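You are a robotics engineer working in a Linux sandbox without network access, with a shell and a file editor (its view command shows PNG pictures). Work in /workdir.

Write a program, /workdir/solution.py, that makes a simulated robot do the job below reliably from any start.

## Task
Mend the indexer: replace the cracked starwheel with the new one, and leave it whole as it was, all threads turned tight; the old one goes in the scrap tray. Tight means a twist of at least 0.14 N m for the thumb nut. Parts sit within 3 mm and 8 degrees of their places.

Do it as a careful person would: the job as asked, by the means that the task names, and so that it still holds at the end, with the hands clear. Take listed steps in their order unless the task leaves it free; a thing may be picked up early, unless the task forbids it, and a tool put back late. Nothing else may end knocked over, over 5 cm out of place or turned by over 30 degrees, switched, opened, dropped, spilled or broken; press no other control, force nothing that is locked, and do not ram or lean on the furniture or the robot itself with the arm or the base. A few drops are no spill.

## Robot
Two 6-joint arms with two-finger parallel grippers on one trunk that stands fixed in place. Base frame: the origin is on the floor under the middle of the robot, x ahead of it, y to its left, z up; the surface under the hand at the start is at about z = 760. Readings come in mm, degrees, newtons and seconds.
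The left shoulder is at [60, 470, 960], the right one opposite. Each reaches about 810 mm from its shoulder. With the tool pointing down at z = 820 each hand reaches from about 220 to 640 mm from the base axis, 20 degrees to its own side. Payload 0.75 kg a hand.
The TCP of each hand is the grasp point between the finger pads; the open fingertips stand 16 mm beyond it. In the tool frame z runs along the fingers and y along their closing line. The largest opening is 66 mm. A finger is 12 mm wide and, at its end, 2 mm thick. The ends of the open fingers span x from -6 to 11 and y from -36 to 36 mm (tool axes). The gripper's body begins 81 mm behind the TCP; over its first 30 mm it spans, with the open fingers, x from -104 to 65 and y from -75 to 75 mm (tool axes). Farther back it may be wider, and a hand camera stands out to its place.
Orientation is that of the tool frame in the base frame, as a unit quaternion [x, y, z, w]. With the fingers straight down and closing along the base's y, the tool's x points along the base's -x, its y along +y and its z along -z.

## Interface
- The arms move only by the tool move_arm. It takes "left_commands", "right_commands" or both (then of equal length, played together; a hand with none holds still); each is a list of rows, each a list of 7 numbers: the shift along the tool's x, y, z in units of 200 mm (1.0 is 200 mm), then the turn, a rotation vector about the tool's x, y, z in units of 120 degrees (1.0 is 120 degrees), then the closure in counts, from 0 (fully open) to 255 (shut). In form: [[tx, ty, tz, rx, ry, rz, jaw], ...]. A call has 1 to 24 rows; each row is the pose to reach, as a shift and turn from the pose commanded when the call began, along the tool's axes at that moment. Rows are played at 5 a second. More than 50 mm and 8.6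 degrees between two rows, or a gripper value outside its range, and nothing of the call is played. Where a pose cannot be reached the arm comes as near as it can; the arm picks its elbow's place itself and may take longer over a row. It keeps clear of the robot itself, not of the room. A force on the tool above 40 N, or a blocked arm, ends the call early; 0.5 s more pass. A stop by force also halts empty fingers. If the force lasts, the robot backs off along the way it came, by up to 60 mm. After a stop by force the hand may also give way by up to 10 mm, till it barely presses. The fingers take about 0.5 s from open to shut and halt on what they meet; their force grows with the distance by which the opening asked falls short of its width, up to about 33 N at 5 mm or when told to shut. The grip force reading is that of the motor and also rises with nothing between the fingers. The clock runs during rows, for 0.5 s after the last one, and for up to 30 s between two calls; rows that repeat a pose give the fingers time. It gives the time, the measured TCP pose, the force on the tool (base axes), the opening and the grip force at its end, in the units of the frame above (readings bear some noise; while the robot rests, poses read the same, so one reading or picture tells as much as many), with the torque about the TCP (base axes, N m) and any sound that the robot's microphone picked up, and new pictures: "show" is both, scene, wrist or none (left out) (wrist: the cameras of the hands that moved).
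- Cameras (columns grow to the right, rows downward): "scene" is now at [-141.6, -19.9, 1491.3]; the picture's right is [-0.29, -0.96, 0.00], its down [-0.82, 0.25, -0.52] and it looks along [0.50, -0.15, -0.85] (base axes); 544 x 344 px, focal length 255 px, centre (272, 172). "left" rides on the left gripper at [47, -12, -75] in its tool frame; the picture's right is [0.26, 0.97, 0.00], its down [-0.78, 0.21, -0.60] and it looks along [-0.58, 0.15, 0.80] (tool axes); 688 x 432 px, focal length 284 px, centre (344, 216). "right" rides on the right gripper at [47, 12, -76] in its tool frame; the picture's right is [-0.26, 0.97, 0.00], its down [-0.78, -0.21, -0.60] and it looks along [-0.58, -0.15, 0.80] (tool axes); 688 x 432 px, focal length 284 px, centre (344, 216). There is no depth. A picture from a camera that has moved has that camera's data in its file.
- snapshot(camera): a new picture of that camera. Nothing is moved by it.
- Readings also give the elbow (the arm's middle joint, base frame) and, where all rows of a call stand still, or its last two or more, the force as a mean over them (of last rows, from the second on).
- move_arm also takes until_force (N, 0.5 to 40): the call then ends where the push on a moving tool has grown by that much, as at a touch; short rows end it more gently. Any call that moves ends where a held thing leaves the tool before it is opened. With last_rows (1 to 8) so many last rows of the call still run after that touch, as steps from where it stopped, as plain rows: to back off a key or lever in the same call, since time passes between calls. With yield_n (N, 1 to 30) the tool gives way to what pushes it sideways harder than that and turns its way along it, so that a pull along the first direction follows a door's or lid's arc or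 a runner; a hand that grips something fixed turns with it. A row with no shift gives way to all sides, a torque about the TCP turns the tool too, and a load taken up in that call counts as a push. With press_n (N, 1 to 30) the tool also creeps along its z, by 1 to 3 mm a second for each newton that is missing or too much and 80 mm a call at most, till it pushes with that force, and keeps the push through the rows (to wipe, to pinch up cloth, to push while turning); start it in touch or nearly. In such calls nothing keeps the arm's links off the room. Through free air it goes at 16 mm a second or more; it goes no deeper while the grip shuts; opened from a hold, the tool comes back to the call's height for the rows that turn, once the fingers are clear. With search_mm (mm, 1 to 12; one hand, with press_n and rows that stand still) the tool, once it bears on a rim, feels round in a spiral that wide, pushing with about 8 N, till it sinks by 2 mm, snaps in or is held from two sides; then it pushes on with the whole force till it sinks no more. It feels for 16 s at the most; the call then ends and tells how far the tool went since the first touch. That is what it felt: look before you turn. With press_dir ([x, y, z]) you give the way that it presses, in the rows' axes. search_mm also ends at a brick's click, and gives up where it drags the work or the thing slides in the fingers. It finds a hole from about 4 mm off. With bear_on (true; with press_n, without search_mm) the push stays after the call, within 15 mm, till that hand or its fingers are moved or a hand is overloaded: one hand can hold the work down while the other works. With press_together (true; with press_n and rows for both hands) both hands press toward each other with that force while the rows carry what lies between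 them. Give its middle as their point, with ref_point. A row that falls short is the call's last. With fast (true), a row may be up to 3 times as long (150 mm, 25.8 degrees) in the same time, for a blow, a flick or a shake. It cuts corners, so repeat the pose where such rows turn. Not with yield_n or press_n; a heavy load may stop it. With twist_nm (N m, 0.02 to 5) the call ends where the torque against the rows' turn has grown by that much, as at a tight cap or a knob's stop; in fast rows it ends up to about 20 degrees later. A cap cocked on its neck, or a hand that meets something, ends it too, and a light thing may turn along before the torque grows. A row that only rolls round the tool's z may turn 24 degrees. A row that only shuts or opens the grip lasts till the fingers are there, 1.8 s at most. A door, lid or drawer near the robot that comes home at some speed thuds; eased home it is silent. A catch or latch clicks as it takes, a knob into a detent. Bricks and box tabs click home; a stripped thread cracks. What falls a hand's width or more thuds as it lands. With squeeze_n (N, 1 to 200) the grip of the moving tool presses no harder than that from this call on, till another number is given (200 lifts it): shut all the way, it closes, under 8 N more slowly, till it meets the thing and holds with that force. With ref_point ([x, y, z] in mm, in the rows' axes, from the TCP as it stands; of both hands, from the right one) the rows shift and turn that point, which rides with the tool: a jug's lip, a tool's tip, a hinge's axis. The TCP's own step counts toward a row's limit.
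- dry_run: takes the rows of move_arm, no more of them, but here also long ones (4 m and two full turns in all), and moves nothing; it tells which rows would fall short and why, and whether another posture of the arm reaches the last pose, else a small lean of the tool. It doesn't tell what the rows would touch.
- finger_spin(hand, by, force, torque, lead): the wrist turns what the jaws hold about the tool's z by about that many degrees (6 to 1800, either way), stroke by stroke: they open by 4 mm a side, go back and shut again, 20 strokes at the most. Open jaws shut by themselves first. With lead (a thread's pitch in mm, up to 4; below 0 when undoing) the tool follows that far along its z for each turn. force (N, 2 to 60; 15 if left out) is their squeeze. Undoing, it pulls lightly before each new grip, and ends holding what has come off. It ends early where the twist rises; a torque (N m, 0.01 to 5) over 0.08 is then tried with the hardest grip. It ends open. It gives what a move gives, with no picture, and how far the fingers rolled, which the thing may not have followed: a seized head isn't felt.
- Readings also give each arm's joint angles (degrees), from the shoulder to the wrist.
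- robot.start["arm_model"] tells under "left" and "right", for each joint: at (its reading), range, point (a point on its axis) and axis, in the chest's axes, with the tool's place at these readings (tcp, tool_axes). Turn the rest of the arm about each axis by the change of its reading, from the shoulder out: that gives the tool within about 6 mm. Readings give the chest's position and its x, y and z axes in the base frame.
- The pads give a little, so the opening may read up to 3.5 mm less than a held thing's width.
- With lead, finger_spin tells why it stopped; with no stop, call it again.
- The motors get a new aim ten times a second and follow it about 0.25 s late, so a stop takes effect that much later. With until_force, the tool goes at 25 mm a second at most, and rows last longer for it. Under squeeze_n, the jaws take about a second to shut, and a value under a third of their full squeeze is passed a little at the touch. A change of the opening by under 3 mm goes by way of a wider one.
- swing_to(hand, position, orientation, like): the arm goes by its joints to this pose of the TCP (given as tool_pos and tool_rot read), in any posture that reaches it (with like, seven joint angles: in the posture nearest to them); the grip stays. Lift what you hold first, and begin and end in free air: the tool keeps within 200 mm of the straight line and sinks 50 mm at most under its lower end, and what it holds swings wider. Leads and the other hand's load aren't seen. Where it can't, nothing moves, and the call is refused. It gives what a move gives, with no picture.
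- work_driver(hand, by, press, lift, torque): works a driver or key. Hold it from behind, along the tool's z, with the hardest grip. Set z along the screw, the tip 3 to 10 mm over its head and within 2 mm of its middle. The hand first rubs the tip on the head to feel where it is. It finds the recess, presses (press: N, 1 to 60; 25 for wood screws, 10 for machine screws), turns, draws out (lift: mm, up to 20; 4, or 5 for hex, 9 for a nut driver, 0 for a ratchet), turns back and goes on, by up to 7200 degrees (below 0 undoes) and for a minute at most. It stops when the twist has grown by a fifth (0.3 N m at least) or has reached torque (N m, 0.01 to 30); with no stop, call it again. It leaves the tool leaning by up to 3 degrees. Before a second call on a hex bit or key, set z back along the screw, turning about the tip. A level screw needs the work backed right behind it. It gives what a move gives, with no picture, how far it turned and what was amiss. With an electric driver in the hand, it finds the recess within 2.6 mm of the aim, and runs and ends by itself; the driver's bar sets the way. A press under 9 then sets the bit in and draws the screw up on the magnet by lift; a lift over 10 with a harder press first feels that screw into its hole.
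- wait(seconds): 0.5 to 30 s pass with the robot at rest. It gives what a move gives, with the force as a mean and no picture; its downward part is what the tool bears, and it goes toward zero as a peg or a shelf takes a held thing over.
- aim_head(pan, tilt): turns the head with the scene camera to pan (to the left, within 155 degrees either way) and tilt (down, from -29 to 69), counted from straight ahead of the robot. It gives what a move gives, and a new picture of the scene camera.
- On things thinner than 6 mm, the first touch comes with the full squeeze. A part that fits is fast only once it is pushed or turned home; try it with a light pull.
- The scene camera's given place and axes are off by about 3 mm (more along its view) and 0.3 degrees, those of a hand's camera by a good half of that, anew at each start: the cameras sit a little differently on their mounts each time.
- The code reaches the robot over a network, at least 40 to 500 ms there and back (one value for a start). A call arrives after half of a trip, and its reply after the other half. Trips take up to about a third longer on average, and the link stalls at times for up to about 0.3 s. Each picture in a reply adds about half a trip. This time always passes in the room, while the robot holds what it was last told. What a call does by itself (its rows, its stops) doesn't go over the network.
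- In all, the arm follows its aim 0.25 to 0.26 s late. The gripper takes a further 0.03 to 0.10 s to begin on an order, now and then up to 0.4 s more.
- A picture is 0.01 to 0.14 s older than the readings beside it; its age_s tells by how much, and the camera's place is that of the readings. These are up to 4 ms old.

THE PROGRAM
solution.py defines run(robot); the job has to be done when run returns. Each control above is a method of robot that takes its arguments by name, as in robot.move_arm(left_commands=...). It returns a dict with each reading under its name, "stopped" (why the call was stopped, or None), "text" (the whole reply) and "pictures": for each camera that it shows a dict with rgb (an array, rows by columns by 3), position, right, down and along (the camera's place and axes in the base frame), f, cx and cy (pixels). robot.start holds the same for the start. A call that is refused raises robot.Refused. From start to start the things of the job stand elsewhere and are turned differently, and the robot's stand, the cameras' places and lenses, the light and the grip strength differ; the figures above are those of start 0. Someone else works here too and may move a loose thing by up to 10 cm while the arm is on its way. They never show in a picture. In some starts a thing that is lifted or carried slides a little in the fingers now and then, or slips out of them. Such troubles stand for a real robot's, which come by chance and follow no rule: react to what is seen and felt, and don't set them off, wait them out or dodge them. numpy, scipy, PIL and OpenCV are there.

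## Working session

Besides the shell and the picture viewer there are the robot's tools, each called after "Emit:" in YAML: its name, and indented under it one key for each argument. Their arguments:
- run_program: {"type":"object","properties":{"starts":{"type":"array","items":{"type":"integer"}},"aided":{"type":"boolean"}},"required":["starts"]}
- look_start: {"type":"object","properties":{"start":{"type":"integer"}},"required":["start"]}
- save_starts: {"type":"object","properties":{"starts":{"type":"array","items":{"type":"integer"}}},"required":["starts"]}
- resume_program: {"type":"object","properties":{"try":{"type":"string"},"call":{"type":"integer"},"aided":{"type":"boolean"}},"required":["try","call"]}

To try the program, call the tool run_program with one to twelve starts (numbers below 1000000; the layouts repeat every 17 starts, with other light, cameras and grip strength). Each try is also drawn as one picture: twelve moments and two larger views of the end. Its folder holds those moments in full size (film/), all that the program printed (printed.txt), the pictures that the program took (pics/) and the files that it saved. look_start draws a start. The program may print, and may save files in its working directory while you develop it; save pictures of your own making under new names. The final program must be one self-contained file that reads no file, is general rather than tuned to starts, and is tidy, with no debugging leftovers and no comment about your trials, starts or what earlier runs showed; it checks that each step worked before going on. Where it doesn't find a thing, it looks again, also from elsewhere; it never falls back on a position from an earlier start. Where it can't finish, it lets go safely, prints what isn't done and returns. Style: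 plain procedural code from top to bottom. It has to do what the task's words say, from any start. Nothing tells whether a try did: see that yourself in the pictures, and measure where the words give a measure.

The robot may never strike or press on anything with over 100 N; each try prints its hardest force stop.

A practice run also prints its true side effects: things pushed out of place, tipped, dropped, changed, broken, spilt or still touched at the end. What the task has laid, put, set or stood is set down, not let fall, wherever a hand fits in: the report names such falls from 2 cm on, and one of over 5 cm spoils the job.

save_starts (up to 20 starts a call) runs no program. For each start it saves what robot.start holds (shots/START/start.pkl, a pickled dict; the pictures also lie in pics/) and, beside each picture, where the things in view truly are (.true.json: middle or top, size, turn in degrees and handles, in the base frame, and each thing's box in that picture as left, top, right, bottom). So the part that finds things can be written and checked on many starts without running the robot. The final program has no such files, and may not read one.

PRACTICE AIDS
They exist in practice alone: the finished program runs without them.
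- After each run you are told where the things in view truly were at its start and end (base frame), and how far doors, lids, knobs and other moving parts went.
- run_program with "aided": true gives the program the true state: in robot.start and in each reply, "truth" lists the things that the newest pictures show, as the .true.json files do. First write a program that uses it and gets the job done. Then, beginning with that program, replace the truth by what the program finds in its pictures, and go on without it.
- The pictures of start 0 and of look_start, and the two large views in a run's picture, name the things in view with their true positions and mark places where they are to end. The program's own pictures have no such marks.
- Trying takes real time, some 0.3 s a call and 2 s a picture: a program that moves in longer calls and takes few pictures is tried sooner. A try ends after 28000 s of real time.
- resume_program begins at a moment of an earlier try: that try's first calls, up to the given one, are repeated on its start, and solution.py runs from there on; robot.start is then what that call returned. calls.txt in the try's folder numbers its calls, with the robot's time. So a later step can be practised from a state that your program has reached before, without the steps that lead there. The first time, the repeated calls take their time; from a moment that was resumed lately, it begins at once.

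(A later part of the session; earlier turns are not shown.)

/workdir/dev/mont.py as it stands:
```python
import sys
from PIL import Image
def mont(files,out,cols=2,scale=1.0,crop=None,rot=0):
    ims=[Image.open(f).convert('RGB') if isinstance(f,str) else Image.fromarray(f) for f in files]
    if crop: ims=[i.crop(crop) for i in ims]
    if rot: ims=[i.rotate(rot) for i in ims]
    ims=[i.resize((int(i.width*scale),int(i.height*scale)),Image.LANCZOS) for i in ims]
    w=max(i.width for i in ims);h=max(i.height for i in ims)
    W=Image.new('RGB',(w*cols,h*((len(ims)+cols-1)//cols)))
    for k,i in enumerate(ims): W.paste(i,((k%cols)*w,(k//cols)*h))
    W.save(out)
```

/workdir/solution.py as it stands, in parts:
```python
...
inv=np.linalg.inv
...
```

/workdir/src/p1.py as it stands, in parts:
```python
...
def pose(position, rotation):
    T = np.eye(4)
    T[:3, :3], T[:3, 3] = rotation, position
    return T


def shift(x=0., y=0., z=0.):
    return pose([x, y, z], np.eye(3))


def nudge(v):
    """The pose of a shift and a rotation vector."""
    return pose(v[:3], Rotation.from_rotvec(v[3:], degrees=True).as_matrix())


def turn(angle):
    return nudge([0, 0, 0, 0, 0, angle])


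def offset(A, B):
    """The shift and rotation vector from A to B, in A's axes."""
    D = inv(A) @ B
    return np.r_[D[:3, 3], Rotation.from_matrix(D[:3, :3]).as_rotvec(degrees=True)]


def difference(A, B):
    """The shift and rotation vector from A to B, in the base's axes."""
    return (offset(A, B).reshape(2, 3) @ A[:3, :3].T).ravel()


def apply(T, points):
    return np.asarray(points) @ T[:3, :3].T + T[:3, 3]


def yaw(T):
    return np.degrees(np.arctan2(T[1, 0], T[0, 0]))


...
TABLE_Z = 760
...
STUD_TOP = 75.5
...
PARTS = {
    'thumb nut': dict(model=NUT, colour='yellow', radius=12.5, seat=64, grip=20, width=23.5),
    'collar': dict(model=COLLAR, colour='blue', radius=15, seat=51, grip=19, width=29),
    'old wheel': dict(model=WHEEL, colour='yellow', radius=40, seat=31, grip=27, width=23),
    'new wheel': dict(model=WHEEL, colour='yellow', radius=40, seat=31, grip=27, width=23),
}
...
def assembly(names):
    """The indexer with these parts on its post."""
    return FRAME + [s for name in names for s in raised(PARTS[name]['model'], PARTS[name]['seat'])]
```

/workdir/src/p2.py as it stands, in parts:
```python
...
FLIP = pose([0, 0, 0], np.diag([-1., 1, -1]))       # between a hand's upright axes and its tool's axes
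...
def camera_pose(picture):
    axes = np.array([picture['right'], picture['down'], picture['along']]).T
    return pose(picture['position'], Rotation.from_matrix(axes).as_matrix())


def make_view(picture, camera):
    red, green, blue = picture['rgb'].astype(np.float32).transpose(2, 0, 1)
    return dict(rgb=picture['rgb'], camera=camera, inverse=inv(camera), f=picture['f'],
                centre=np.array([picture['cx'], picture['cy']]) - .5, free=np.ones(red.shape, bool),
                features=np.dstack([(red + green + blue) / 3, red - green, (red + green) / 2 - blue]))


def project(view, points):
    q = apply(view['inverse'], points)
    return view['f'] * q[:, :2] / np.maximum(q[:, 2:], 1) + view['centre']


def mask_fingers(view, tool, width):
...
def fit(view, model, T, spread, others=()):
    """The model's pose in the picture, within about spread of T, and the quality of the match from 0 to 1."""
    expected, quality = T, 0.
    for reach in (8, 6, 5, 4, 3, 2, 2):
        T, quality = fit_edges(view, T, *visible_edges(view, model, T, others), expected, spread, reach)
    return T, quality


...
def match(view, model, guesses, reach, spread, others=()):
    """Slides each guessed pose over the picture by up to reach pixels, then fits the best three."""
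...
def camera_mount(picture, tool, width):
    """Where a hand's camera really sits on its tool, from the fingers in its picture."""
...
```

```bash
cd /workdir/src
cat > p3.py <<'E'
# ---------------------------------------------------------------- arms

JOINTS = [0, 1, 3, 4, 5, 6]
STICTION = np.array([.22, .78, .25, .06, .05, .2])      # how far each joint's aim runs ahead before it moves
WRIST = 200                                             # from the TCP up to the wrist's centre
REACH = 594                                             # from a shoulder, with the fingers down
ROW_UNITS = np.array([200, 200, 200, 120, 120, 120])


def call(rig, control, **arguments):
    reply = getattr(rig['robot'], control)(**arguments)
    rig['now'] = {**rig['now'], **reply}
    return reply


def hand_pose(rig, hand):
    now = rig['now']
    return pose(now[hand + '_tool_pos'], Rotation.from_quat(now[hand + '_tool_rot']).as_matrix()) @ FLIP


def opening(rig, hand):
    return rig['now'][hand + '_grip_width']


def forward(arm, angles):
    """The hand's pose at these joint angles, and how it moves with each of them."""
    T, axes = arm['chest'], []
    for joint, angle in zip(JOINTS, angles):
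        axis, point = (np.array(arm['model'][key][joint]) for key in ('axis', 'point'))
        axis /= norm(axis)
        axes.append((T[:3, :3] @ axis, apply(T, point)))
        R = Rotation.from_rotvec(axis * (angle - arm['model']['at'][joint]), degrees=True).as_matrix()
        T = T @ pose(point - R @ point, R)
    T = T @ pose(arm['model']['tcp'], Rotation.from_matrix(np.transpose(arm['model']['tool_axes'])).as_matrix()) @ FLIP
    return T, np.array([[*np.radians(np.cross(axis, T[:3, 3] - point)), *axis] for axis, point in axes]).T


def joint_step(jacobian, wanted, weights, costs):
    return np.linalg.lstsq(np.vstack([jacobian * np.c_[weights], np.diag(costs)]), np.r_[wanted * weights, np.zeros(6)],
                           rcond=None)[0]


def joint_angles(rig, hand):
    """The rounded joint readings, refined by the reading of the hand's pose."""
    angles = np.array(rig['now'][hand + '_joint angles'])[JOINTS]
    T, jacobian = forward(rig[hand], angles)
    return angles + joint_step(jacobian, difference(T, hand_pose(rig, hand)), np.repeat([7, 17], 3), np.full(6, 25))


def solve(arm, goal, angles):
    for _ in range(40):
        T, jacobian = forward(arm, angles)
        wanted = difference(T, goal)
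        if np.abs(wanted).max() < .01:
            break
        step = joint_step(jacobian, wanted, np.ones(6), np.full(6, .01))
        angles = angles + step / max(1, np.abs(step).max() / 5)
        angles[2] = max(angles[2], 6)
    return angles


def play(rig, hand, aims, **options):
    """Sends the arm through these joint aims."""
    arm = rig[hand]
    for first in range(0, len(aims), 24):
        start = forward(arm, arm['aim'])[0] @ FLIP
        batch = aims[first:first + 24]
        rows = [[*(offset(start, forward(arm, aim)[0] @ FLIP) / ROW_UNITS).tolist(), arm['jaw']] for aim in batch]
        stopped = call(rig, 'move_arm', **{hand + '_commands': rows}, **options)['stopped']
        arm['aim'] = batch[-1]
        if stopped:
            arm['aim'] = joint_angles(rig, hand)
            return False
    return True


def move(rig, hand, goal, step=25, touching=False):
    """Moves in a straight line, leading each joint by its stiction. Gives what is still missing."""
    arm, angles = rig[hand], joint_angles(rig, hand)
    start, way = forward(arm, angles)[0], offset(hand_pose(rig, hand), goal)
    lead = np.clip(arm['aim'] - angles, -STICTION, STICTION)
    count = int(max(norm(way[:3]) / step, norm(way[3:]) / 6.5)) + 1
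    aims = []
    for k in range(1, count + 1):
        before, angles = angles, solve(arm, start @ nudge(way * k / count), angles)
        lead = lead + (STICTION * np.sign(angles - before) - lead) * np.minimum(np.abs(angles - before) / .08, 1)
        aims.append(angles + lead)
    if play(rig, hand, aims + aims[-1:]) and not touching:
        arm['aim'] = joint_angles(rig, hand) + lead
    return difference(hand_pose(rig, hand), goal)


def trim(rig, hand, goal):
    """Takes out a small error, mostly with the wrist, whose joints hardly stick."""
    arm, angles = rig[hand], joint_angles(rig, hand)
    step = joint_step(forward(arm, angles)[1], difference(hand_pose(rig, hand), goal), np.array([1, 1, .6, 1, 1, 1.5]),
                      [4, 5, 1.5, 1.5, 1.5, .5])
    lead = np.clip(arm['aim'] - angles, -STICTION, STICTION)
    lead += (STICTION * np.sign(step) - lead) * np.minimum(np.abs(step) / .15, 1)
    if play(rig, hand, [angles + .8 * step + lead]):
        angles = joint_angles(rig, hand)
        arm['aim'] = angles + np.clip(arm['aim'] - angles, -STICTION, STICTION)
    return difference(hand_pose(rig, hand), goal)


def settle(rig, hand, goal, tolerance=1., step=25):
    """Moves through free air and corrects until the hand is within the tolerance."""
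    miss = move(rig, hand, goal, step)
    for _ in range(8):
        if max(norm(miss[:2]), abs(miss[2]) - .6, norm(miss[3:]) - .3) < tolerance:
            break
        miss = move(rig, hand, goal, step) if norm(miss[:3]) > 3.5 else trim(rig, hand, goal)
    return miss


def set_jaws(rig, hand, width, **options):
    rig[hand]['jaw'] = round(255 * (1 - width / 66))
    play(rig, hand, [rig[hand]['aim']] * 3, **options)


def roll(rig, hand, angle, rate=20, sink=0., **options):
    """Turns the hand about its fingers, counter-clockwise from above. Gives how far it went."""
    before = hand_pose(rig, hand)
    count = int(np.ceil(abs(angle) / rate))
    rows = [[0, 0, sink * k / count / 200, 0, 0, -angle * k / count / 120, rig[hand]['jaw']] for k in range(1, count + 1)]
    angles = joint_angles(rig, hand)
    call(rig, 'move_arm', **{hand + '_commands': rows}, **options)
    rig[hand]['aim'] = rig[hand]['aim'] + (joint_angles(rig, hand) - angles) * [0, 0, 0, 0, 0, 1]
    return offset(before, hand_pose(rig, hand))[5]


def look(rig, hand):
    tool = hand_pose(rig, hand) @ FLIP
    view = make_view(call(rig, 'snapshot', camera=hand)['pictures'][hand], tool @ rig[hand]['mount'])
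    mask_fingers(view, tool, opening(rig, hand))
    return view


def set_up(robot):
    start = robot.start
    rig = dict(robot=robot, now=start, on_post=['old wheel', 'collar', 'thumb nut'], places={})
    chest = pose(start['chest position'], np.transpose(start['chest axes']))
    for hand in ('left', 'right'):
        model = start['arm_model'][hand]
        rig[hand] = dict(model=model, chest=chest, shoulder=apply(chest, model['point'][1]), jaw=0, holds=None,
                         mount=camera_mount(start['pictures'][hand], hand_pose(rig, hand) @ FLIP, opening(rig, hand)))
        rig[hand]['aim'] = joint_angles(rig, hand)
    return rig


def distance(rig, hand, T):
    return norm(T[:2, 3] - rig[hand]['shoulder'][:2])


def nearest_hand(rig, T):
    return min(('left', 'right'), key=lambda hand: distance(rig, hand, T))


E
cat > x_common.py <<'E'
import pickle, os, sys
np.set_printoptions(precision=1,suppress=True,linewidth=200)
TN={'thumb nut':'thumb nut','collar':'thrust collar','old wheel':'cracked starwheel','new wheel':'new starwheel'}
def truth(rig,name):
    for t in rig['now'].get('truth',[]):
        if t['name']==TN.get(name,name) and 'size' in t and 'centre' in t: return (t['centre'][0],t['centre'][1],t['foot_top_z'][0]-760,t['yaw'],t['tilt'])
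class Logged:
    def __init__(s,robot,n=0): s.robot=robot; s.log=[]; s.start=robot.start; s.Refused=robot.Refused; s.n=n
    def __getattr__(s,name):
        if name.startswith('__'): raise AttributeError(name)
        def f(**kw):
            r=getattr(s.robot,name)(**kw); s.log.append((name,kw,r)); s.n+=1
            if r.get('stopped'): print('      STOP',s.n,r['stopped'])
            if r.get('sound'): print('      SOUND',s.n,r['sound'])
            return r
        return f
def checkpoint(rig,tag):
    n=rig['robot'].n
    pickle.dump({k:v for k,v in rig.items() if k!='robot'},open(f'ck{n}.pkl','wb')); print('CHECKPOINT',tag,n,rig['now']['time'])
def restore(robot,run,n):
    rig=pickle.load(open(f'/workdir/runs/{run}/ck{n}.pkl','rb')); rig['robot']=robot; robot.n=n
    return rig
VERBOSE=True
def traced(f):
    def g(rig,hand,*a,**k):
        e=f(rig,hand,*a,**k)
        if VERBOSE: print('     ',rig['robot'].n,f.__name__,hand[0],hand_pose(rig,hand)[:3,3],e,rig['now'][hand+'_contact_force'],opening(rig,hand))
        return e
    return g
move=traced(move); trim=traced(trim)
def run(robot):
    L=Logged(robot)
    try: main(L)
    finally: pickle.dump((robot.start,L.log),open('log.pkl','wb'))
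E
cat > x_lib.py <<'E'
LOOSE=[20,20,20,6,6,6]
def park(rig,hand):
    H=hand_pose(rig,hand)
    if H[2,3]<TABLE_Z+120: move(rig,hand,shift(z=TABLE_Z+135-H[2,3])@H)
    move(rig,hand,shift(250,300 if hand=='left' else -300,980))
def held(rig,hand):
    arm=rig[hand]
    return [(PARTS[arm['holds']]['model'],hand_pose(rig,hand)@arm['hold'])] if arm['holds'] else []
def find_indexer(rig,hand,T):
    move(rig,hand,T@shift(-45,0,150))
    T,q=match(look(rig,hand),assembly(rig['on_post']),[shift(z=dz)@T@turn(a) for a in(-4,0,4) for dz in(-12,0,12)],44,LOOSE)
    rig[hand]['site']=T; print('indexer',q,offset(np.eye(4),T))
def track(rig,hand):
    arm=rig[hand]; view=look(rig,hand)
    if arm['holds']:
        H=hand_pose(rig,hand); T,q=fit(view,PARTS[arm['holds']]['model'],H@arm['hold'],[2,1,2,1,2,3] if 'wheel' in arm['holds'] else [2,1,1,.5,1,.01])
        arm['hold']=inv(H)@T; print('  held',round(q,2),offset(np.eye(4),arm['hold']))
    T,q=fit(view,assembly(rig['on_post']),arm['site'],[4,4,4,1.5,1.5,1.5],held(rig,hand))
    print('  site',round(q,2),offset(arm['site'],T))
    if q>.55: arm['site']=T
    return view
def upright(T,angle):
    return T@turn(angle-yaw(T))
def grasp(rig,hand,name,T):
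    part=PARTS[name]
    settle(rig,hand,T@shift(z=part['grip']),.9,8)
    set_jaws(rig,hand,0); print('  grasp',name,opening(rig,hand),offset(T,hand_pose(rig,hand)))
    rig[hand].update(holds=name,hold=inv(hand_pose(rig,hand))@T)
def carry(rig,hand,T,step=25):
    return move(rig,hand,T@inv(rig[hand]['hold']),step)
def set_down(rig,hand,T):
    arm=rig[hand]; goal=T@inv(arm['hold'])
    move(rig,hand,shift(z=10)@goal,15)
    for depth in range(2,30,4):
        e=move(rig,hand,shift(z=-depth)@goal,3,touching=True)
        if e[2]<-2.5 and rig['now'][hand+'_contact_force'][2]>4: break
    rig['places'][arm['holds']]=hand_pose(rig,hand)@arm['hold']
    set_jaws(rig,hand,42); print('  put',arm['holds'],offset(np.eye(4),rig['places'][arm['holds']]),truth(rig,arm['holds'])); arm['holds']=None
    move(rig,hand,shift(z=45)@hand_pose(rig,hand),12)
def pick(rig,hand,name):
    part=PARTS[name]; T=rig['places'][name]
    H=hand_pose(rig,hand)
    if H[2,3]<TABLE_Z+105: move(rig,hand,shift(z=TABLE_Z+115-H[2,3])@H)
    move(rig,hand,upright(T,0)@shift(-10,0,115)); set_jaws(rig,hand,60)
    if 'wheel' in name: T,q=match(look(rig,hand),part['model'],[T@turn(a) for a in range(0,90,6)],40,LOOSE); T=T@turn(-90*round((yaw(T)+30)/90))
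    else: T=upright(T,0); T,q=match(look(rig,hand),part['model'],[T],30,[20,20,4,1,1,.01])
    print('  found',name,round(q,2),offset(np.eye(4),T),truth(rig,name))
    for z in (45,18):
        settle(rig,hand,T@shift(z=part['grip']+z),2.5,15)
        U,q=fit(look(rig,hand),part['model'],T,[5,5,5,2,2,3] if 'wheel' in name else [5,5,2,.5,.5,.01]); print('  again',round(q,2),offset(T,U)); T=U
    set_jaws(rig,hand,42)
    grasp(rig,hand,name,T)
    move(rig,hand,shift(z=25)@hand_pose(rig,hand),8)
def take_off(rig,hand,name):
    arm=rig[hand]; part=PARTS[name]
    move(rig,hand,shift(z=TABLE_Z+115-hand_pose(rig,hand)[2,3])@hand_pose(rig,hand))
    move(rig,hand,arm['site']@shift(-10,0,112)); track(rig,hand)
    settle(rig,hand,arm['site']@shift(z=part['seat']+part['grip']+10),2,10); track(rig,hand)
    grasp(rig,hand,name,arm['site']@shift(z=part['seat'])); rig['on_post'].remove(name)
    for z in range(part['seat']+15,100,15): carry(rig,hand,arm['site']@shift(z=z),5)
def unscrew(rig,hand):
    arm=rig[hand]; set_jaws(rig,hand,38)
    move(rig,hand,arm['site']@shift(0,0,112)@turn(-100)); track(rig,hand)
    for k in range(30):
        z=64+k/3
        e=settle(rig,hand,arm['site']@shift(z=z+20)@turn(-100),1.,5)
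        if k==0: track(rig,hand)
        set_jaws(rig,hand,0)
        roll(rig,hand,120,20 if k else 8)
        print('stroke',k,e,opening(rig,hand),truth(rig,'thumb nut'))
        if k>=17:
            H=hand_pose(rig,hand); e=move(rig,hand,H@shift(z=10),4,touching=True)
            if e[2]<5: break
            move(rig,hand,H,touching=True)
        set_jaws(rig,hand,38); roll(rig,hand,-120)
    arm.update(holds='thumb nut',hold=shift(z=-20)); rig['on_post'].remove('thumb nut')
    carry(rig,hand,arm['site']@shift(z=90),5)
E
cat > x1.py <<'E'
def main(robot):
    global VERBOSE
    rig=set_up(robot); h='left'; VERBOSE=False
    c=truth(rig,'thumb nut'); w=truth(rig,'new wheel'); rig['places']['new wheel']=shift(w[0],w[1],760)
    park(rig,'right'); find_indexer(rig,h,shift(c[0],c[1],760)); arm=rig[h]
    unscrew(rig,h); track(rig,h); checkpoint(rig,'nut off')
    S=arm['site']; carry(rig,h,S@shift(-108,56,90)); set_down(rig,h,S@shift(-108,56,0))
    take_off(rig,h,'collar'); track(rig,h)
    S=arm['site']; carry(rig,h,S@shift(-108,10,90)); set_down(rig,h,S@shift(-108,10,0))
    take_off(rig,h,'old wheel'); track(rig,h)
    S=arm['site']; carry(rig,h,S@shift(-90,158,90)); set_down(rig,h,S@shift(-90,158,4))
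    park(rig,h); checkpoint(rig,'bare'); VERBOSE=True
    pick(rig,'right','new wheel'); T=hand_pose(rig,'right')@rig['right']['hold']
    goal=shift(297-T[0,3],-45-T[1,3])@upright(T,0)
    carry(rig,'right',goal@shift(z=15)); set_down(rig,'right',goal@shift(z=-22)); park(rig,'right'); checkpoint(rig,'relayed')
    pick(rig,h,'new wheel')
    carry(rig,h,S@shift(-113,-57,90)); carry(rig,h,S@shift(0,0,90)); track(rig,h)
    settle(rig,h,arm['site']@shift(z=STUD_TOP+7)@inv(arm['hold']),1.); track(rig,h); print(truth(rig,'new wheel'))
    checkpoint(rig,'over post')
E
cat > build.sh <<'E'
#!/bin/bash
cd /workdir/src; cat p1.py p2.py p3.py x_common.py x_lib.py "$@" > ../solution.py; python3 -c "exec(open('../solution.py').read())"
E
chmod +x build.sh; ./build.sh x1.py
```

```text
(no output)
```

Emit:
run_program:
  starts: [0]
  aided: true

```text
start 0: the program ran to its end; ended at 305 s after 233 calls; force stops 0; side effects: none; picture: runs/009_start0/film.png
truly, at the start (base frame, mm): new starwheel middle [362.0, -214.0, 770.0], turned 16.0 degrees; thrust collar middle [410.0, 12.0, 817.0], turned -90.0 degrees; thumb nut middle [410.0, 12.0, 831.0], turned -90.0 degrees; cracked starwheel middle [410.0, 12.0, 801.0], turned -90.0 degrees; scrap tray top [320.0, 170.0, 764.0], turned -90.0 degrees; driver disc middle [412.0, -45.0, 794.0], turned to 0.0 degrees (shut 0.0, open 360.0); scrap tray middle [320.0, 170.0, 771.0], turned -90.0 degrees; indexer leaflet middle [501.0, 325.0, 893.0], turned -90.0 degrees
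truly, at the end (base frame, mm): new starwheel middle [284.0, -197.0, 770.0], turned 18.0 degrees; thrust collar middle [305.0, 33.0, 766.0], turned -90.0 degrees; thumb nut middle [307.0, 79.0, 767.0], turned -104.0 degrees; cracked starwheel middle [331.0, 175.0, 774.0], turned -89.0 degrees; scrap tray top [321.0, 171.0, 764.0], turned -90.0 degrees; driver disc middle [412.0, -45.0, 794.0], turned to 0.0 degrees (shut 0.0, open 360.0); scrap tray middle [321.0, 171.0, 771.0], turned -90.0 degrees; indexer leaflet middle [501.0, 325.0, 893.0], turned -90.0 degrees; model railcar middle [823.0, 32.0, 802.0], turned -93.0 degrees; rail car board middle [816.0, -99.0, 783.0], turned -90.0 degrees; model tram middle [818.0, -134.0, 798.0], turned -93.0 degrees
truly, parts that move: driver disc turns from 0 (shut) to 360 (open) degrees: 0 at the start, 0 to 0 on the way, 0 at the end
-46.2 781.8] [ 0.3  1.3  1.  -0.  -0.4  0.5] [-2.5, -4.9, 2.2] 0.0
      205 move r [296.8 -45.4 777.6] [-0.4  0.5  1.2 -0.1 -0.2  0.5] [-0.7, -2.2, 1.6] 0.0
      206 move r [297.1 -44.8 777. ] [-0.7 -0.1 -2.2 -0.2 -0.1  0.5] [-3.0, -4.5, 6.1] 0.0
      207 move r [297.1 -44.8 777. ] [-0.7 -0.1 -6.2 -0.2 -0.1  0.1] [-2.5, -6.0, 10.2] 0.0
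  put new wheel [296.9 -45.1 750.5  -0.4   2.1  -0.1] (284.0, -197.0, 0.0, 18.0, 0)
      209 move r [296.2 -45.6 820.8] [ 1.3  1.6  1.5  0.1 -0.3 -0.1] [-0.6, 0.4, -3.7] 41.6
      210 move r [295.7 -46.8 895.2] [ 0.5  1.2 -0.2  0.   0.   0. ] [0.4, -0.4, -2.8] 41.6
      211 move r [ 249.2 -299.4  982.7] [ 0.8 -0.6 -2.7 -1.4  0.5  0.3] [2.4, 4.0, 1.2] 41.6
CHECKPOINT relayed 211 281.6
      212 move l [289.3 -40.1 850.2] [ 1.8 -4.1 15.6 -2.1 -0.6  0.4] [-4.7, 11.1, -0.4] 41.9
  found new wheel 0.07 [320.2 -61.6 766.9  -1.    1.  -16.2] (284.0, -197.0, 0.0, 18.0, 0)
      215 move l [322.3 -60.3 838.6] [-0.7 -0.3  0.3  0.1  0.  -0.4] [-6.8, 13.6, -1.2] 59.8
  again 0.05 [ 0.6  0.4 -0.7  0.1  0.3 -0.3]
      217 move l [322.6 -62.6 813.6] [-0.6  1.8 -2.5  0.4  0.2 -0.4] [1.2, -3.5, 2.3] 59.8
  again 0.05 [-0.1  0.2 -1.1 -0.   0.2  0.4]
      220 move l [320.2 -60.2 789.9] [ 1.4 -0.6  2.1 -0.5 -0.6  0.4] [-3.2, 5.1, 2.3] 41.9
      221 trim l [321.5 -62.2 789.4] [ 0.1  1.4  2.6  0.1 -0.3  0.4] [2.5, -5.4, -0.6] 41.9
      222 trim l [322.2 -60.7 789.9] [-0.6 -0.1  2.1 -0.3 -0.  -0. ] [5.8, -11.3, -2.8] 41.9
      223 trim l [321.6 -59.7 790.2] [-0.  -1.1  1.8 -0.6 -0.2 -0. ] [2.3, -3.8, -3.5] 41.9
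      224 trim l [321.5 -60.2 793. ] [ 0.1 -0.6 -1.  -0.5 -0.4 -0.2] [-0.7, 2.1, -4.2] 41.9
  grasp new wheel 0.0 [ 1.7 -1.5 29.8 -0.3 -0.1  0.2]
      226 move l [323.5 -63.6 819.5] [-0.6  0.9  0.3  0.3  0.2 -0.1] [0.2, 1.3, -2.9] 0.0
      227 move l [297.3 -41.8 876.9] [-0.5  1.2 -3.3  0.5  0.4  0. ] [5.9, -12.3, -0.2] 0.0
      228 move l [412.9  12.2 877.1] [-0.4 -1.7  1.6 -0.1 -0.4 -0.5] [-8.7, 11.6, -0.6] 0.0
  held 0.03 [ -1.4   1.8 -29.7   0.3   0.2  -0.9]
  site 0.88 [-0.2  0.  -0.1  0.  -0.1  0.1]
      230 move l [410.    8.4 871.9] [ 2.   2.3 -0.9  0.2 -0.1  0.5] [8.2, -9.7, -0.1] 0.0
      231 trim l [411.   11.  871.7] [ 1.  -0.3 -0.7 -0.3 -0.2  0.2] [-0.1, 0.9, -1.3] 0.0
      232 trim l [412.3  10.1 870.9] [-0.3  0.6  0.1  0.2  0.1  0.2] [7.7, -10.4, -0.1] 0.0
  held 0.03 [ -1.1   1.7 -29.6   0.2   0.2  -0.7]
  site 0.87 [-0.2 -0.2 -0.1 -0.1  0.  -0.1]
(284.0, -197.0, 0.0, 18.0, 0)
CHECKPOINT over post 233 305.2
```

```bash
cd /workdir; head -90 runs/009_start0/printed.txt | cut -c1-170
```

```text
indexer 0.8309982486865148 [414.9  14.8 760.    2.   -1.5  -3.1]
  site 0.9 [-1.4  1.1 -1.4  0.2  0.2  0.1]
  site 0.88 [-1.  -1.  -0.   0.1 -0.1 -0.2]
stroke 0 [0.7 0.1 0.4 0.4 0.4 0.2] 23.4 (410.0, 12.0, 64.0, 30.0, 0)
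stroke 1 [-0.8  0.4  0.4  0.  -0.1  0.3] 23.4 (410.0, 12.0, 64.0, 152.0, 0)
stroke 2 [ 0.2  0.9 -0.8  0.3  0.2  0.3] 23.4 (410.0, 12.0, 65.0, -88.0, 0)
stroke 3 [ 0.   0.6  0.   0.1 -0.1 -0.1] 23.4 (410.0, 12.0, 65.0, 33.0, 0)
stroke 4 [-0.3  0.5  1.4  0.  -0.1  0.5] 23.1 (410.0, 12.0, 65.0, 153.0, 0)
stroke 5 [-0.2 -0.4 -0.4  0.1  0.   0.1] 23.1 (410.0, 12.0, 66.0, -88.0, 0)
stroke 6 [-0.1 -0.6  0.1 -0.1  0.  -0.1] 23.1 (410.0, 12.0, 66.0, 32.0, 0)
stroke 7 [-0.5  0.4  0.8 -0.1  0.   0.1] 23.1 (410.0, 12.0, 66.0, 153.0, 0)
stroke 8 [ 0.   0.1 -0.9  0.3 -0.1 -0.1] 23.1 (410.0, 12.0, 67.0, -87.0, 0)
stroke 9 [-0.7  0.4  0.2  0.1  0.  -0.4] 23.1 (410.0, 12.0, 67.0, 33.0, 0)
stroke 10 [ 0.1  0.9 -0.6  0.1  0.2  0. ] 23.4 (410.0, 12.0, 67.0, 153.0, 0)
stroke 11 [-0.1  0.1 -0.   0.1  0.   0.2] 23.1 (410.0, 12.0, 68.0, -87.0, 0)
stroke 12 [ 0.3 -0.1 -0.2 -0.1  0.   0.1] 23.1 (410.0, 12.0, 68.0, 34.0, 0)
stroke 13 [-0.2  0.5 -1.3 -0.1  0.2  0. ] 23.4 (410.0, 12.0, 68.0, 155.0, 0)
stroke 14 [0.2 0.1 0.3 0.1 0.  0.2] 23.1 (410.0, 12.0, 69.0, -86.0, 0)
stroke 15 [-0.4 -0.5 -0.7  0.  -0.1 -0.2] 23.1 (410.0, 12.0, 69.0, 34.0, 0)
stroke 16 [-0.2 -0.1  0.   0.1  0.   0.5] 23.1 (410.0, 12.0, 69.0, 154.0, 0)
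stroke 17 [-0.1 -0.   0.8 -0.   0.1  0.1] 23.1 (410.0, 12.0, 70.0, -86.0, 0)
  held 0.59 [  0.2  -0.1 -20.1   0.    0.1   0. ]
  site 0.81 [ 1.1  1.8 -0.1  0.2 -0.1  0.2]
CHECKPOINT nut off 128 175.0
  put thumb nut [309.3  78.4 758.2   2.5  -1.6  -3. ] (307.0, 79.0, 0.0, -104.0, 0)
  site 0.87 [-0.  -1.2  0.5 -0.1  0.1  0. ]
  site 0.87 [-1.2 -0.7 -0.4 -0.   0.1 -0.3]
  grasp collar 28.9 [-1.  -0.6 18.4  0.2 -0.1 -0.3]
  held 0.92 [  1.2   0.2 -18.3  -0.2   0.3   0.3]
  site 0.73 [ 1.2  1.   0.4 -0.  -0.1  0.3]
  put collar [307.   33.3 758.    2.5  -1.4  -2.3] (305.0, 33.0, 0.0, -90.0, 0)
  site 0.87 [-0.1 -0.2  0.   0.   0.  -0.1]
  site 0.89 [-1.5 -0.9 -0.2  0.1  0.1 -0.2]
  grasp old wheel 22.9 [-1.  -0.5 26.6 -0.1  0.   0.2]
  held 0.91 [  0.7   0.1 -26.7  -0.1   0.1  -0. ]
  site 0.63 [ 1.8  1.8  0.2 -0.1 -0.1  0.4]
  put old wheel [333.6 177.3 762.1   2.1  -2.   -2.9] (332.0, 175.0, 4.0, -89.0, 0)
CHECKPOINT bare 185 246.9
      186 move r [ 349.7 -216.9  869.1] [ 2.3  2.9  5.9  0.6 -0.6  0. ] [-5.1, -3.3, 0.4] 66.0
  found new wheel 0.86 [ 358.8 -221.6  758.1   -0.3    2.3   13.6] (362.0, -214.0, 0.0, 16.0, 0)
      189 move r [ 363.6 -219.2  830.8] [-2.  -1.6 -0.7 -0.2  0.1  0.2] [-2.7, -1.4, 1.0] 60.1
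      190 trim r [ 362.  -220.5  830.7] [-0.4 -0.3 -0.6  0.1 -0.4  0.1] [0.0, 1.3, 1.2] 60.1
  again 0.01 [-0.2 -0.7 -0.2 -0.  -0.  -0.1]
      192 move r [ 361.3 -221.9  803.1] [-0.7  0.1 -0.1 -0.2  0.   0.1] [0.9, 1.2, 2.5] 60.1
  again 0.02 [-0.1 -0.5  0.2 -0.1 -0.   0.6]
      195 move r [ 359.9 -223.5  785.1] [-0.   1.   0.1  0.  -0.1  0.2] [2.2, -0.6, 2.1] 42.1
      196 trim r [ 359.1 -223.4  784.4] [ 0.8  0.9  0.8  0.2 -0.  -0.1] [-2.8, -1.5, 1.6] 42.1
      197 trim r [ 359.  -223.2  784.3] [ 0.9  0.7  0.9  0.2 -0.  -0.1] [-3.2, -2.5, 1.0] 42.1
      198 trim r [ 360.1 -222.3  784.8] [-0.2 -0.2  0.4 -0.1  0.2 -0.1] [-0.1, -0.2, -0.2] 42.1
  grasp new wheel 0.0 [-0.8  0.1 26.5 -0.   0.1  0.1]
      200 move r [ 358.6 -223.2  810.8] [ 0.5  0.6 -1.1 -0.   0.1 -0. ] [-0.6, -0.4, -3.3] 0.0
      201 move r [296.8 -44.9 822.2] [ 0.9  0.5  3.6  0.9  0.1 -0. ] [-3.4, -6.6, 0.4] 0.0
      202 move r [297.2 -43.  800.2] [-0.8 -1.9 -1.4 -0.3  0.4 -0.5] [-0.6, 0.9, 2.3] 0.0
      203 move r [296.5 -45.2 786.5] [-0.1  0.3  0.3 -0.2 -0.3  0.3] [-0.4, 1.2, 2.8] 0.0
      204 move r [296.1 -46.2 781.8] [ 0.3  1.3  1.  -0.  -0.4  0.5] [-2.5, -4.9, 2.2] 0.0
      205 move r [296.8 -45.4 777.6] [-0.4  0.5  1.2 -0.1 -0.2  0.5] [-0.7, -2.2, 1.6] 0.0
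      206 move r [297.1 -44.8 777. ] [-0.7 -0.1 -2.2 -0.2 -0.1  0.5] [-3.0, -4.5, 6.1] 0.0
      207 move r [297.1 -44.8 777. ] [-0.7 -0.1 -6.2 -0.2 -0.1  0.1] [-2.5, -6.0, 10.2] 0.0
  put new wheel [296.9 -45.1 750.5  -0.4   2.1  -0.1] (284.0, -197.0, 0.0, 18.0, 0)
      209 move r [296.2 -45.6 820.8] [ 1.3  1.6  1.5  0.1 -0.3 -0.1] [-0.6, 0.4, -3.7] 41.6
      210 move r [295.7 -46.8 895.2] [ 0.5  1.2 -0.2  0.   0.   0. ] [0.4, -0.4, -2.8] 41.6
      211 move r [ 249.2 -299.4  982.7] [ 0.8 -0.6 -2.7 -1.4  0.5  0.3] [2.4, 4.0, 1.2] 41.6
CHECKPOINT relayed 211 281.6
      212 move l [289.3 -40.1 850.2] [ 1.8 -4.1 15.6 -2.1 -0.6  0.4] [-4.7, 11.1, -0.4] 41.9
  found new wheel 0.07 [320.2 -61.6 766.9  -1.    1.  -16.2] (284.0, -197.0, 0.0, 18.0, 0)
      215 move l [322.3 -60.3 838.6] [-0.7 -0.3  0.3  0.1  0.  -0.4] [-6.8, 13.6, -1.2] 59.8
  again 0.05 [ 0.6  0.4 -0.7  0.1  0.3 -0.3]
      217 move l [322.6 -62.6 813.6] [-0.6  1.8 -2.5  0.4  0.2 -0.4] [1.2, -3.5, 2.3] 59.8
  again 0.05 [-0.1  0.2 -1.1 -0.   0.2  0.4]
      220 move l [320.2 -60.2 789.9] [ 1.4 -0.6  2.1 -0.5 -0.6  0.4] [-3.2, 5.1, 2.3] 41.9
      221 trim l [321.5 -62.2 789.4] [ 0.1  1.4  2.6  0.1 -0.3  0.4] [2.5, -5.4, -0.6] 41.9
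      222 trim l [322.2 -60.7 789.9] [-0.6 -0.1  2.1 -0.3 -0.  -0. ] [5.8, -11.3, -2.8] 41.9
      223 trim l [321.6 -59.7 790.2] [-0.  -1.1  1.8 -0.6 -0.2 -0. ] [2.3, -3.8, -3.5] 41.9
      224 trim l [321.5 -60.2 793. ] [ 0.1 -0.6 -1.  -0.5 -0.4 -0.2] [-0.7, 2.1, -4.2] 41.9
  grasp new wheel 0.0 [ 1.7 -1.5 29.8 -0.3 -0.1  0.2]
      226 move l [323.5 -63.6 819.5] [-0.6  0.9  0.3  0.3  0.2 -0.1] [0.2, 1.3, -2.9] 0.0
      227 move l [297.3 -41.8 876.9] [-0.5  1.2 -3.3  0.5  0.4  0. ] [5.9, -12.3, -0.2] 0.0
      228 move l [412.9  12.2 877.1] [-0.4 -1.7  1.6 -0.1 -0.4 -0.5] [-8.7, 11.6, -0.6] 0.0
  held 0.03 [ -1.4   1.8 -29.7   0.3   0.2  -0.9]
  site 0.88 [-0.2  0.  -0.1  0.  -0.1  0.1]
      230 move l [410.    8.4 871.9] [ 2.   2.3 -0.9  0.2 -0.1  0.5] [8.2, -9.7, -0.1] 0.0
      231 trim l [411.   11.  871.7] [ 1.  -0.3 -0.7 -0.3 -0.2  0.2] [-0.1, 0.9, -1.3] 0.0
      232 trim l [412.3  10.1 870.9] [-0.3  0.6  0.1  0.2  0.1  0.2] [7.7, -10.4, -0.1] 0.0
  held 0.03 [ -1.1   1.7 -29.6   0.2   0.2  -0.7]
  site 0.87 [-0.2 -0.2 -0.1 -0.1  0.  -0.1]
(284.0, -197.0, 0.0, 18.0, 0)
CHECKPOINT over post 233 305.2
```

Emit:
save_starts:
  starts: [17,18,19,20,21,22,23,24,25,26,27,28,29,30,31,32,33,34,35,36]

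```text
shots/17: start.pkl, pics/000_scene.true.json, pics/000_right.true.json, pics/000_left.true.json
shots/18: start.pkl, pics/000_scene.true.json, pics/000_right.true.json, pics/000_left.true.json
shots/19: start.pkl, pics/000_scene.true.json, pics/000_right.true.json, pics/000_left.true.json
shots/20: start.pkl, pics/000_scene.true.json, pics/000_right.true.json, pics/000_left.true.json
shots/21: start.pkl, pics/000_scene.true.json, pics/000_right.true.json, pics/000_left.true.json
shots/22: start.pkl, pics/000_scene.true.json, pics/000_right.true.json, pics/000_left.true.json
shots/23: start.pkl, pics/000_scene.true.json, pics/000_right.true.json, pics/000_left.true.json
shots/24: start.pkl, pics/000_scene.true.json, pics/000_right.true.json, pics/000_left.true.json
shots/25: start.pkl, pics/000_scene.true.json, pics/000_right.true.json, pics/000_left.true.json
shots/26: start.pkl, pics/000_scene.true.json, pics/000_right.true.json, pics/000_left.true.json
shots/27: start.pkl, pics/000_scene.true.json, pics/000_right.true.json, pics/000_left.true.json
shots/28: start.pkl, pics/000_scene.true.json, pics/000_right.true.json, pics/000_left.true.json
shots/29: start.pkl, pics/000_scene.true.json, pics/000_right.true.json, pics/000_left.true.json
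shots/30: start.pkl, pics/000_scene.true.json, pics/000_right.true.json, pics/000_left.true.json
shots/31: start.pkl, pics/000_scene.true.json, pics/000_right.true.json, pics/000_left.true.json
shots/32: start.pkl, pics/000_scene.true.json, pics/000_right.true.json, pics/000_left.true.json
shots/33: start.pkl, pics/000_scene.true.json, pics/000_right.true.json, pics/000_left.true.json
shots/34: start.pkl, pics/000_scene.true.json, pics/000_right.true.json, pics/000_left.true.json
shots/35: start.pkl, pics/000_scene.true.json, pics/000_right.true.json, pics/000_left.true.json
shots/36: start.pkl, pics/000_scene.true.json, pics/000_right.true.json, pics/000_left.true.json
```

```bash
cd /workdir; cat > dev/col.py <<'E'
import pickle,sys,json,glob
sys.path.insert(0,'/workdir/dev')
from mont import mont
exec(open('/workdir/src/p1.py').read()+open('/workdir/src/p2.py').read())
ims=[]
for s in range(37):
    st=pickle.load(open(f'/workdir/shots/{s}/start.pkl','rb')); p=st['pictures']['scene']; v=make_view(p,camera_pose(p))
    X,Y=np.meshgrid(np.arange(200,-420,-2.),np.arange(560,220,-2.))
    px=project(v,np.c_[Y.ravel(),X.ravel()+60,np.full(X.size,772)]).reshape(*X.shape,2).astype(np.float32)
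    ims.append(cv2.remap(p['rgb'],px,None,cv2.INTER_LINEAR))
mont(ims[:36],'/workdir/pics/a.png',5)
E
python3 dev/col.py
```

```text
(no output)
```

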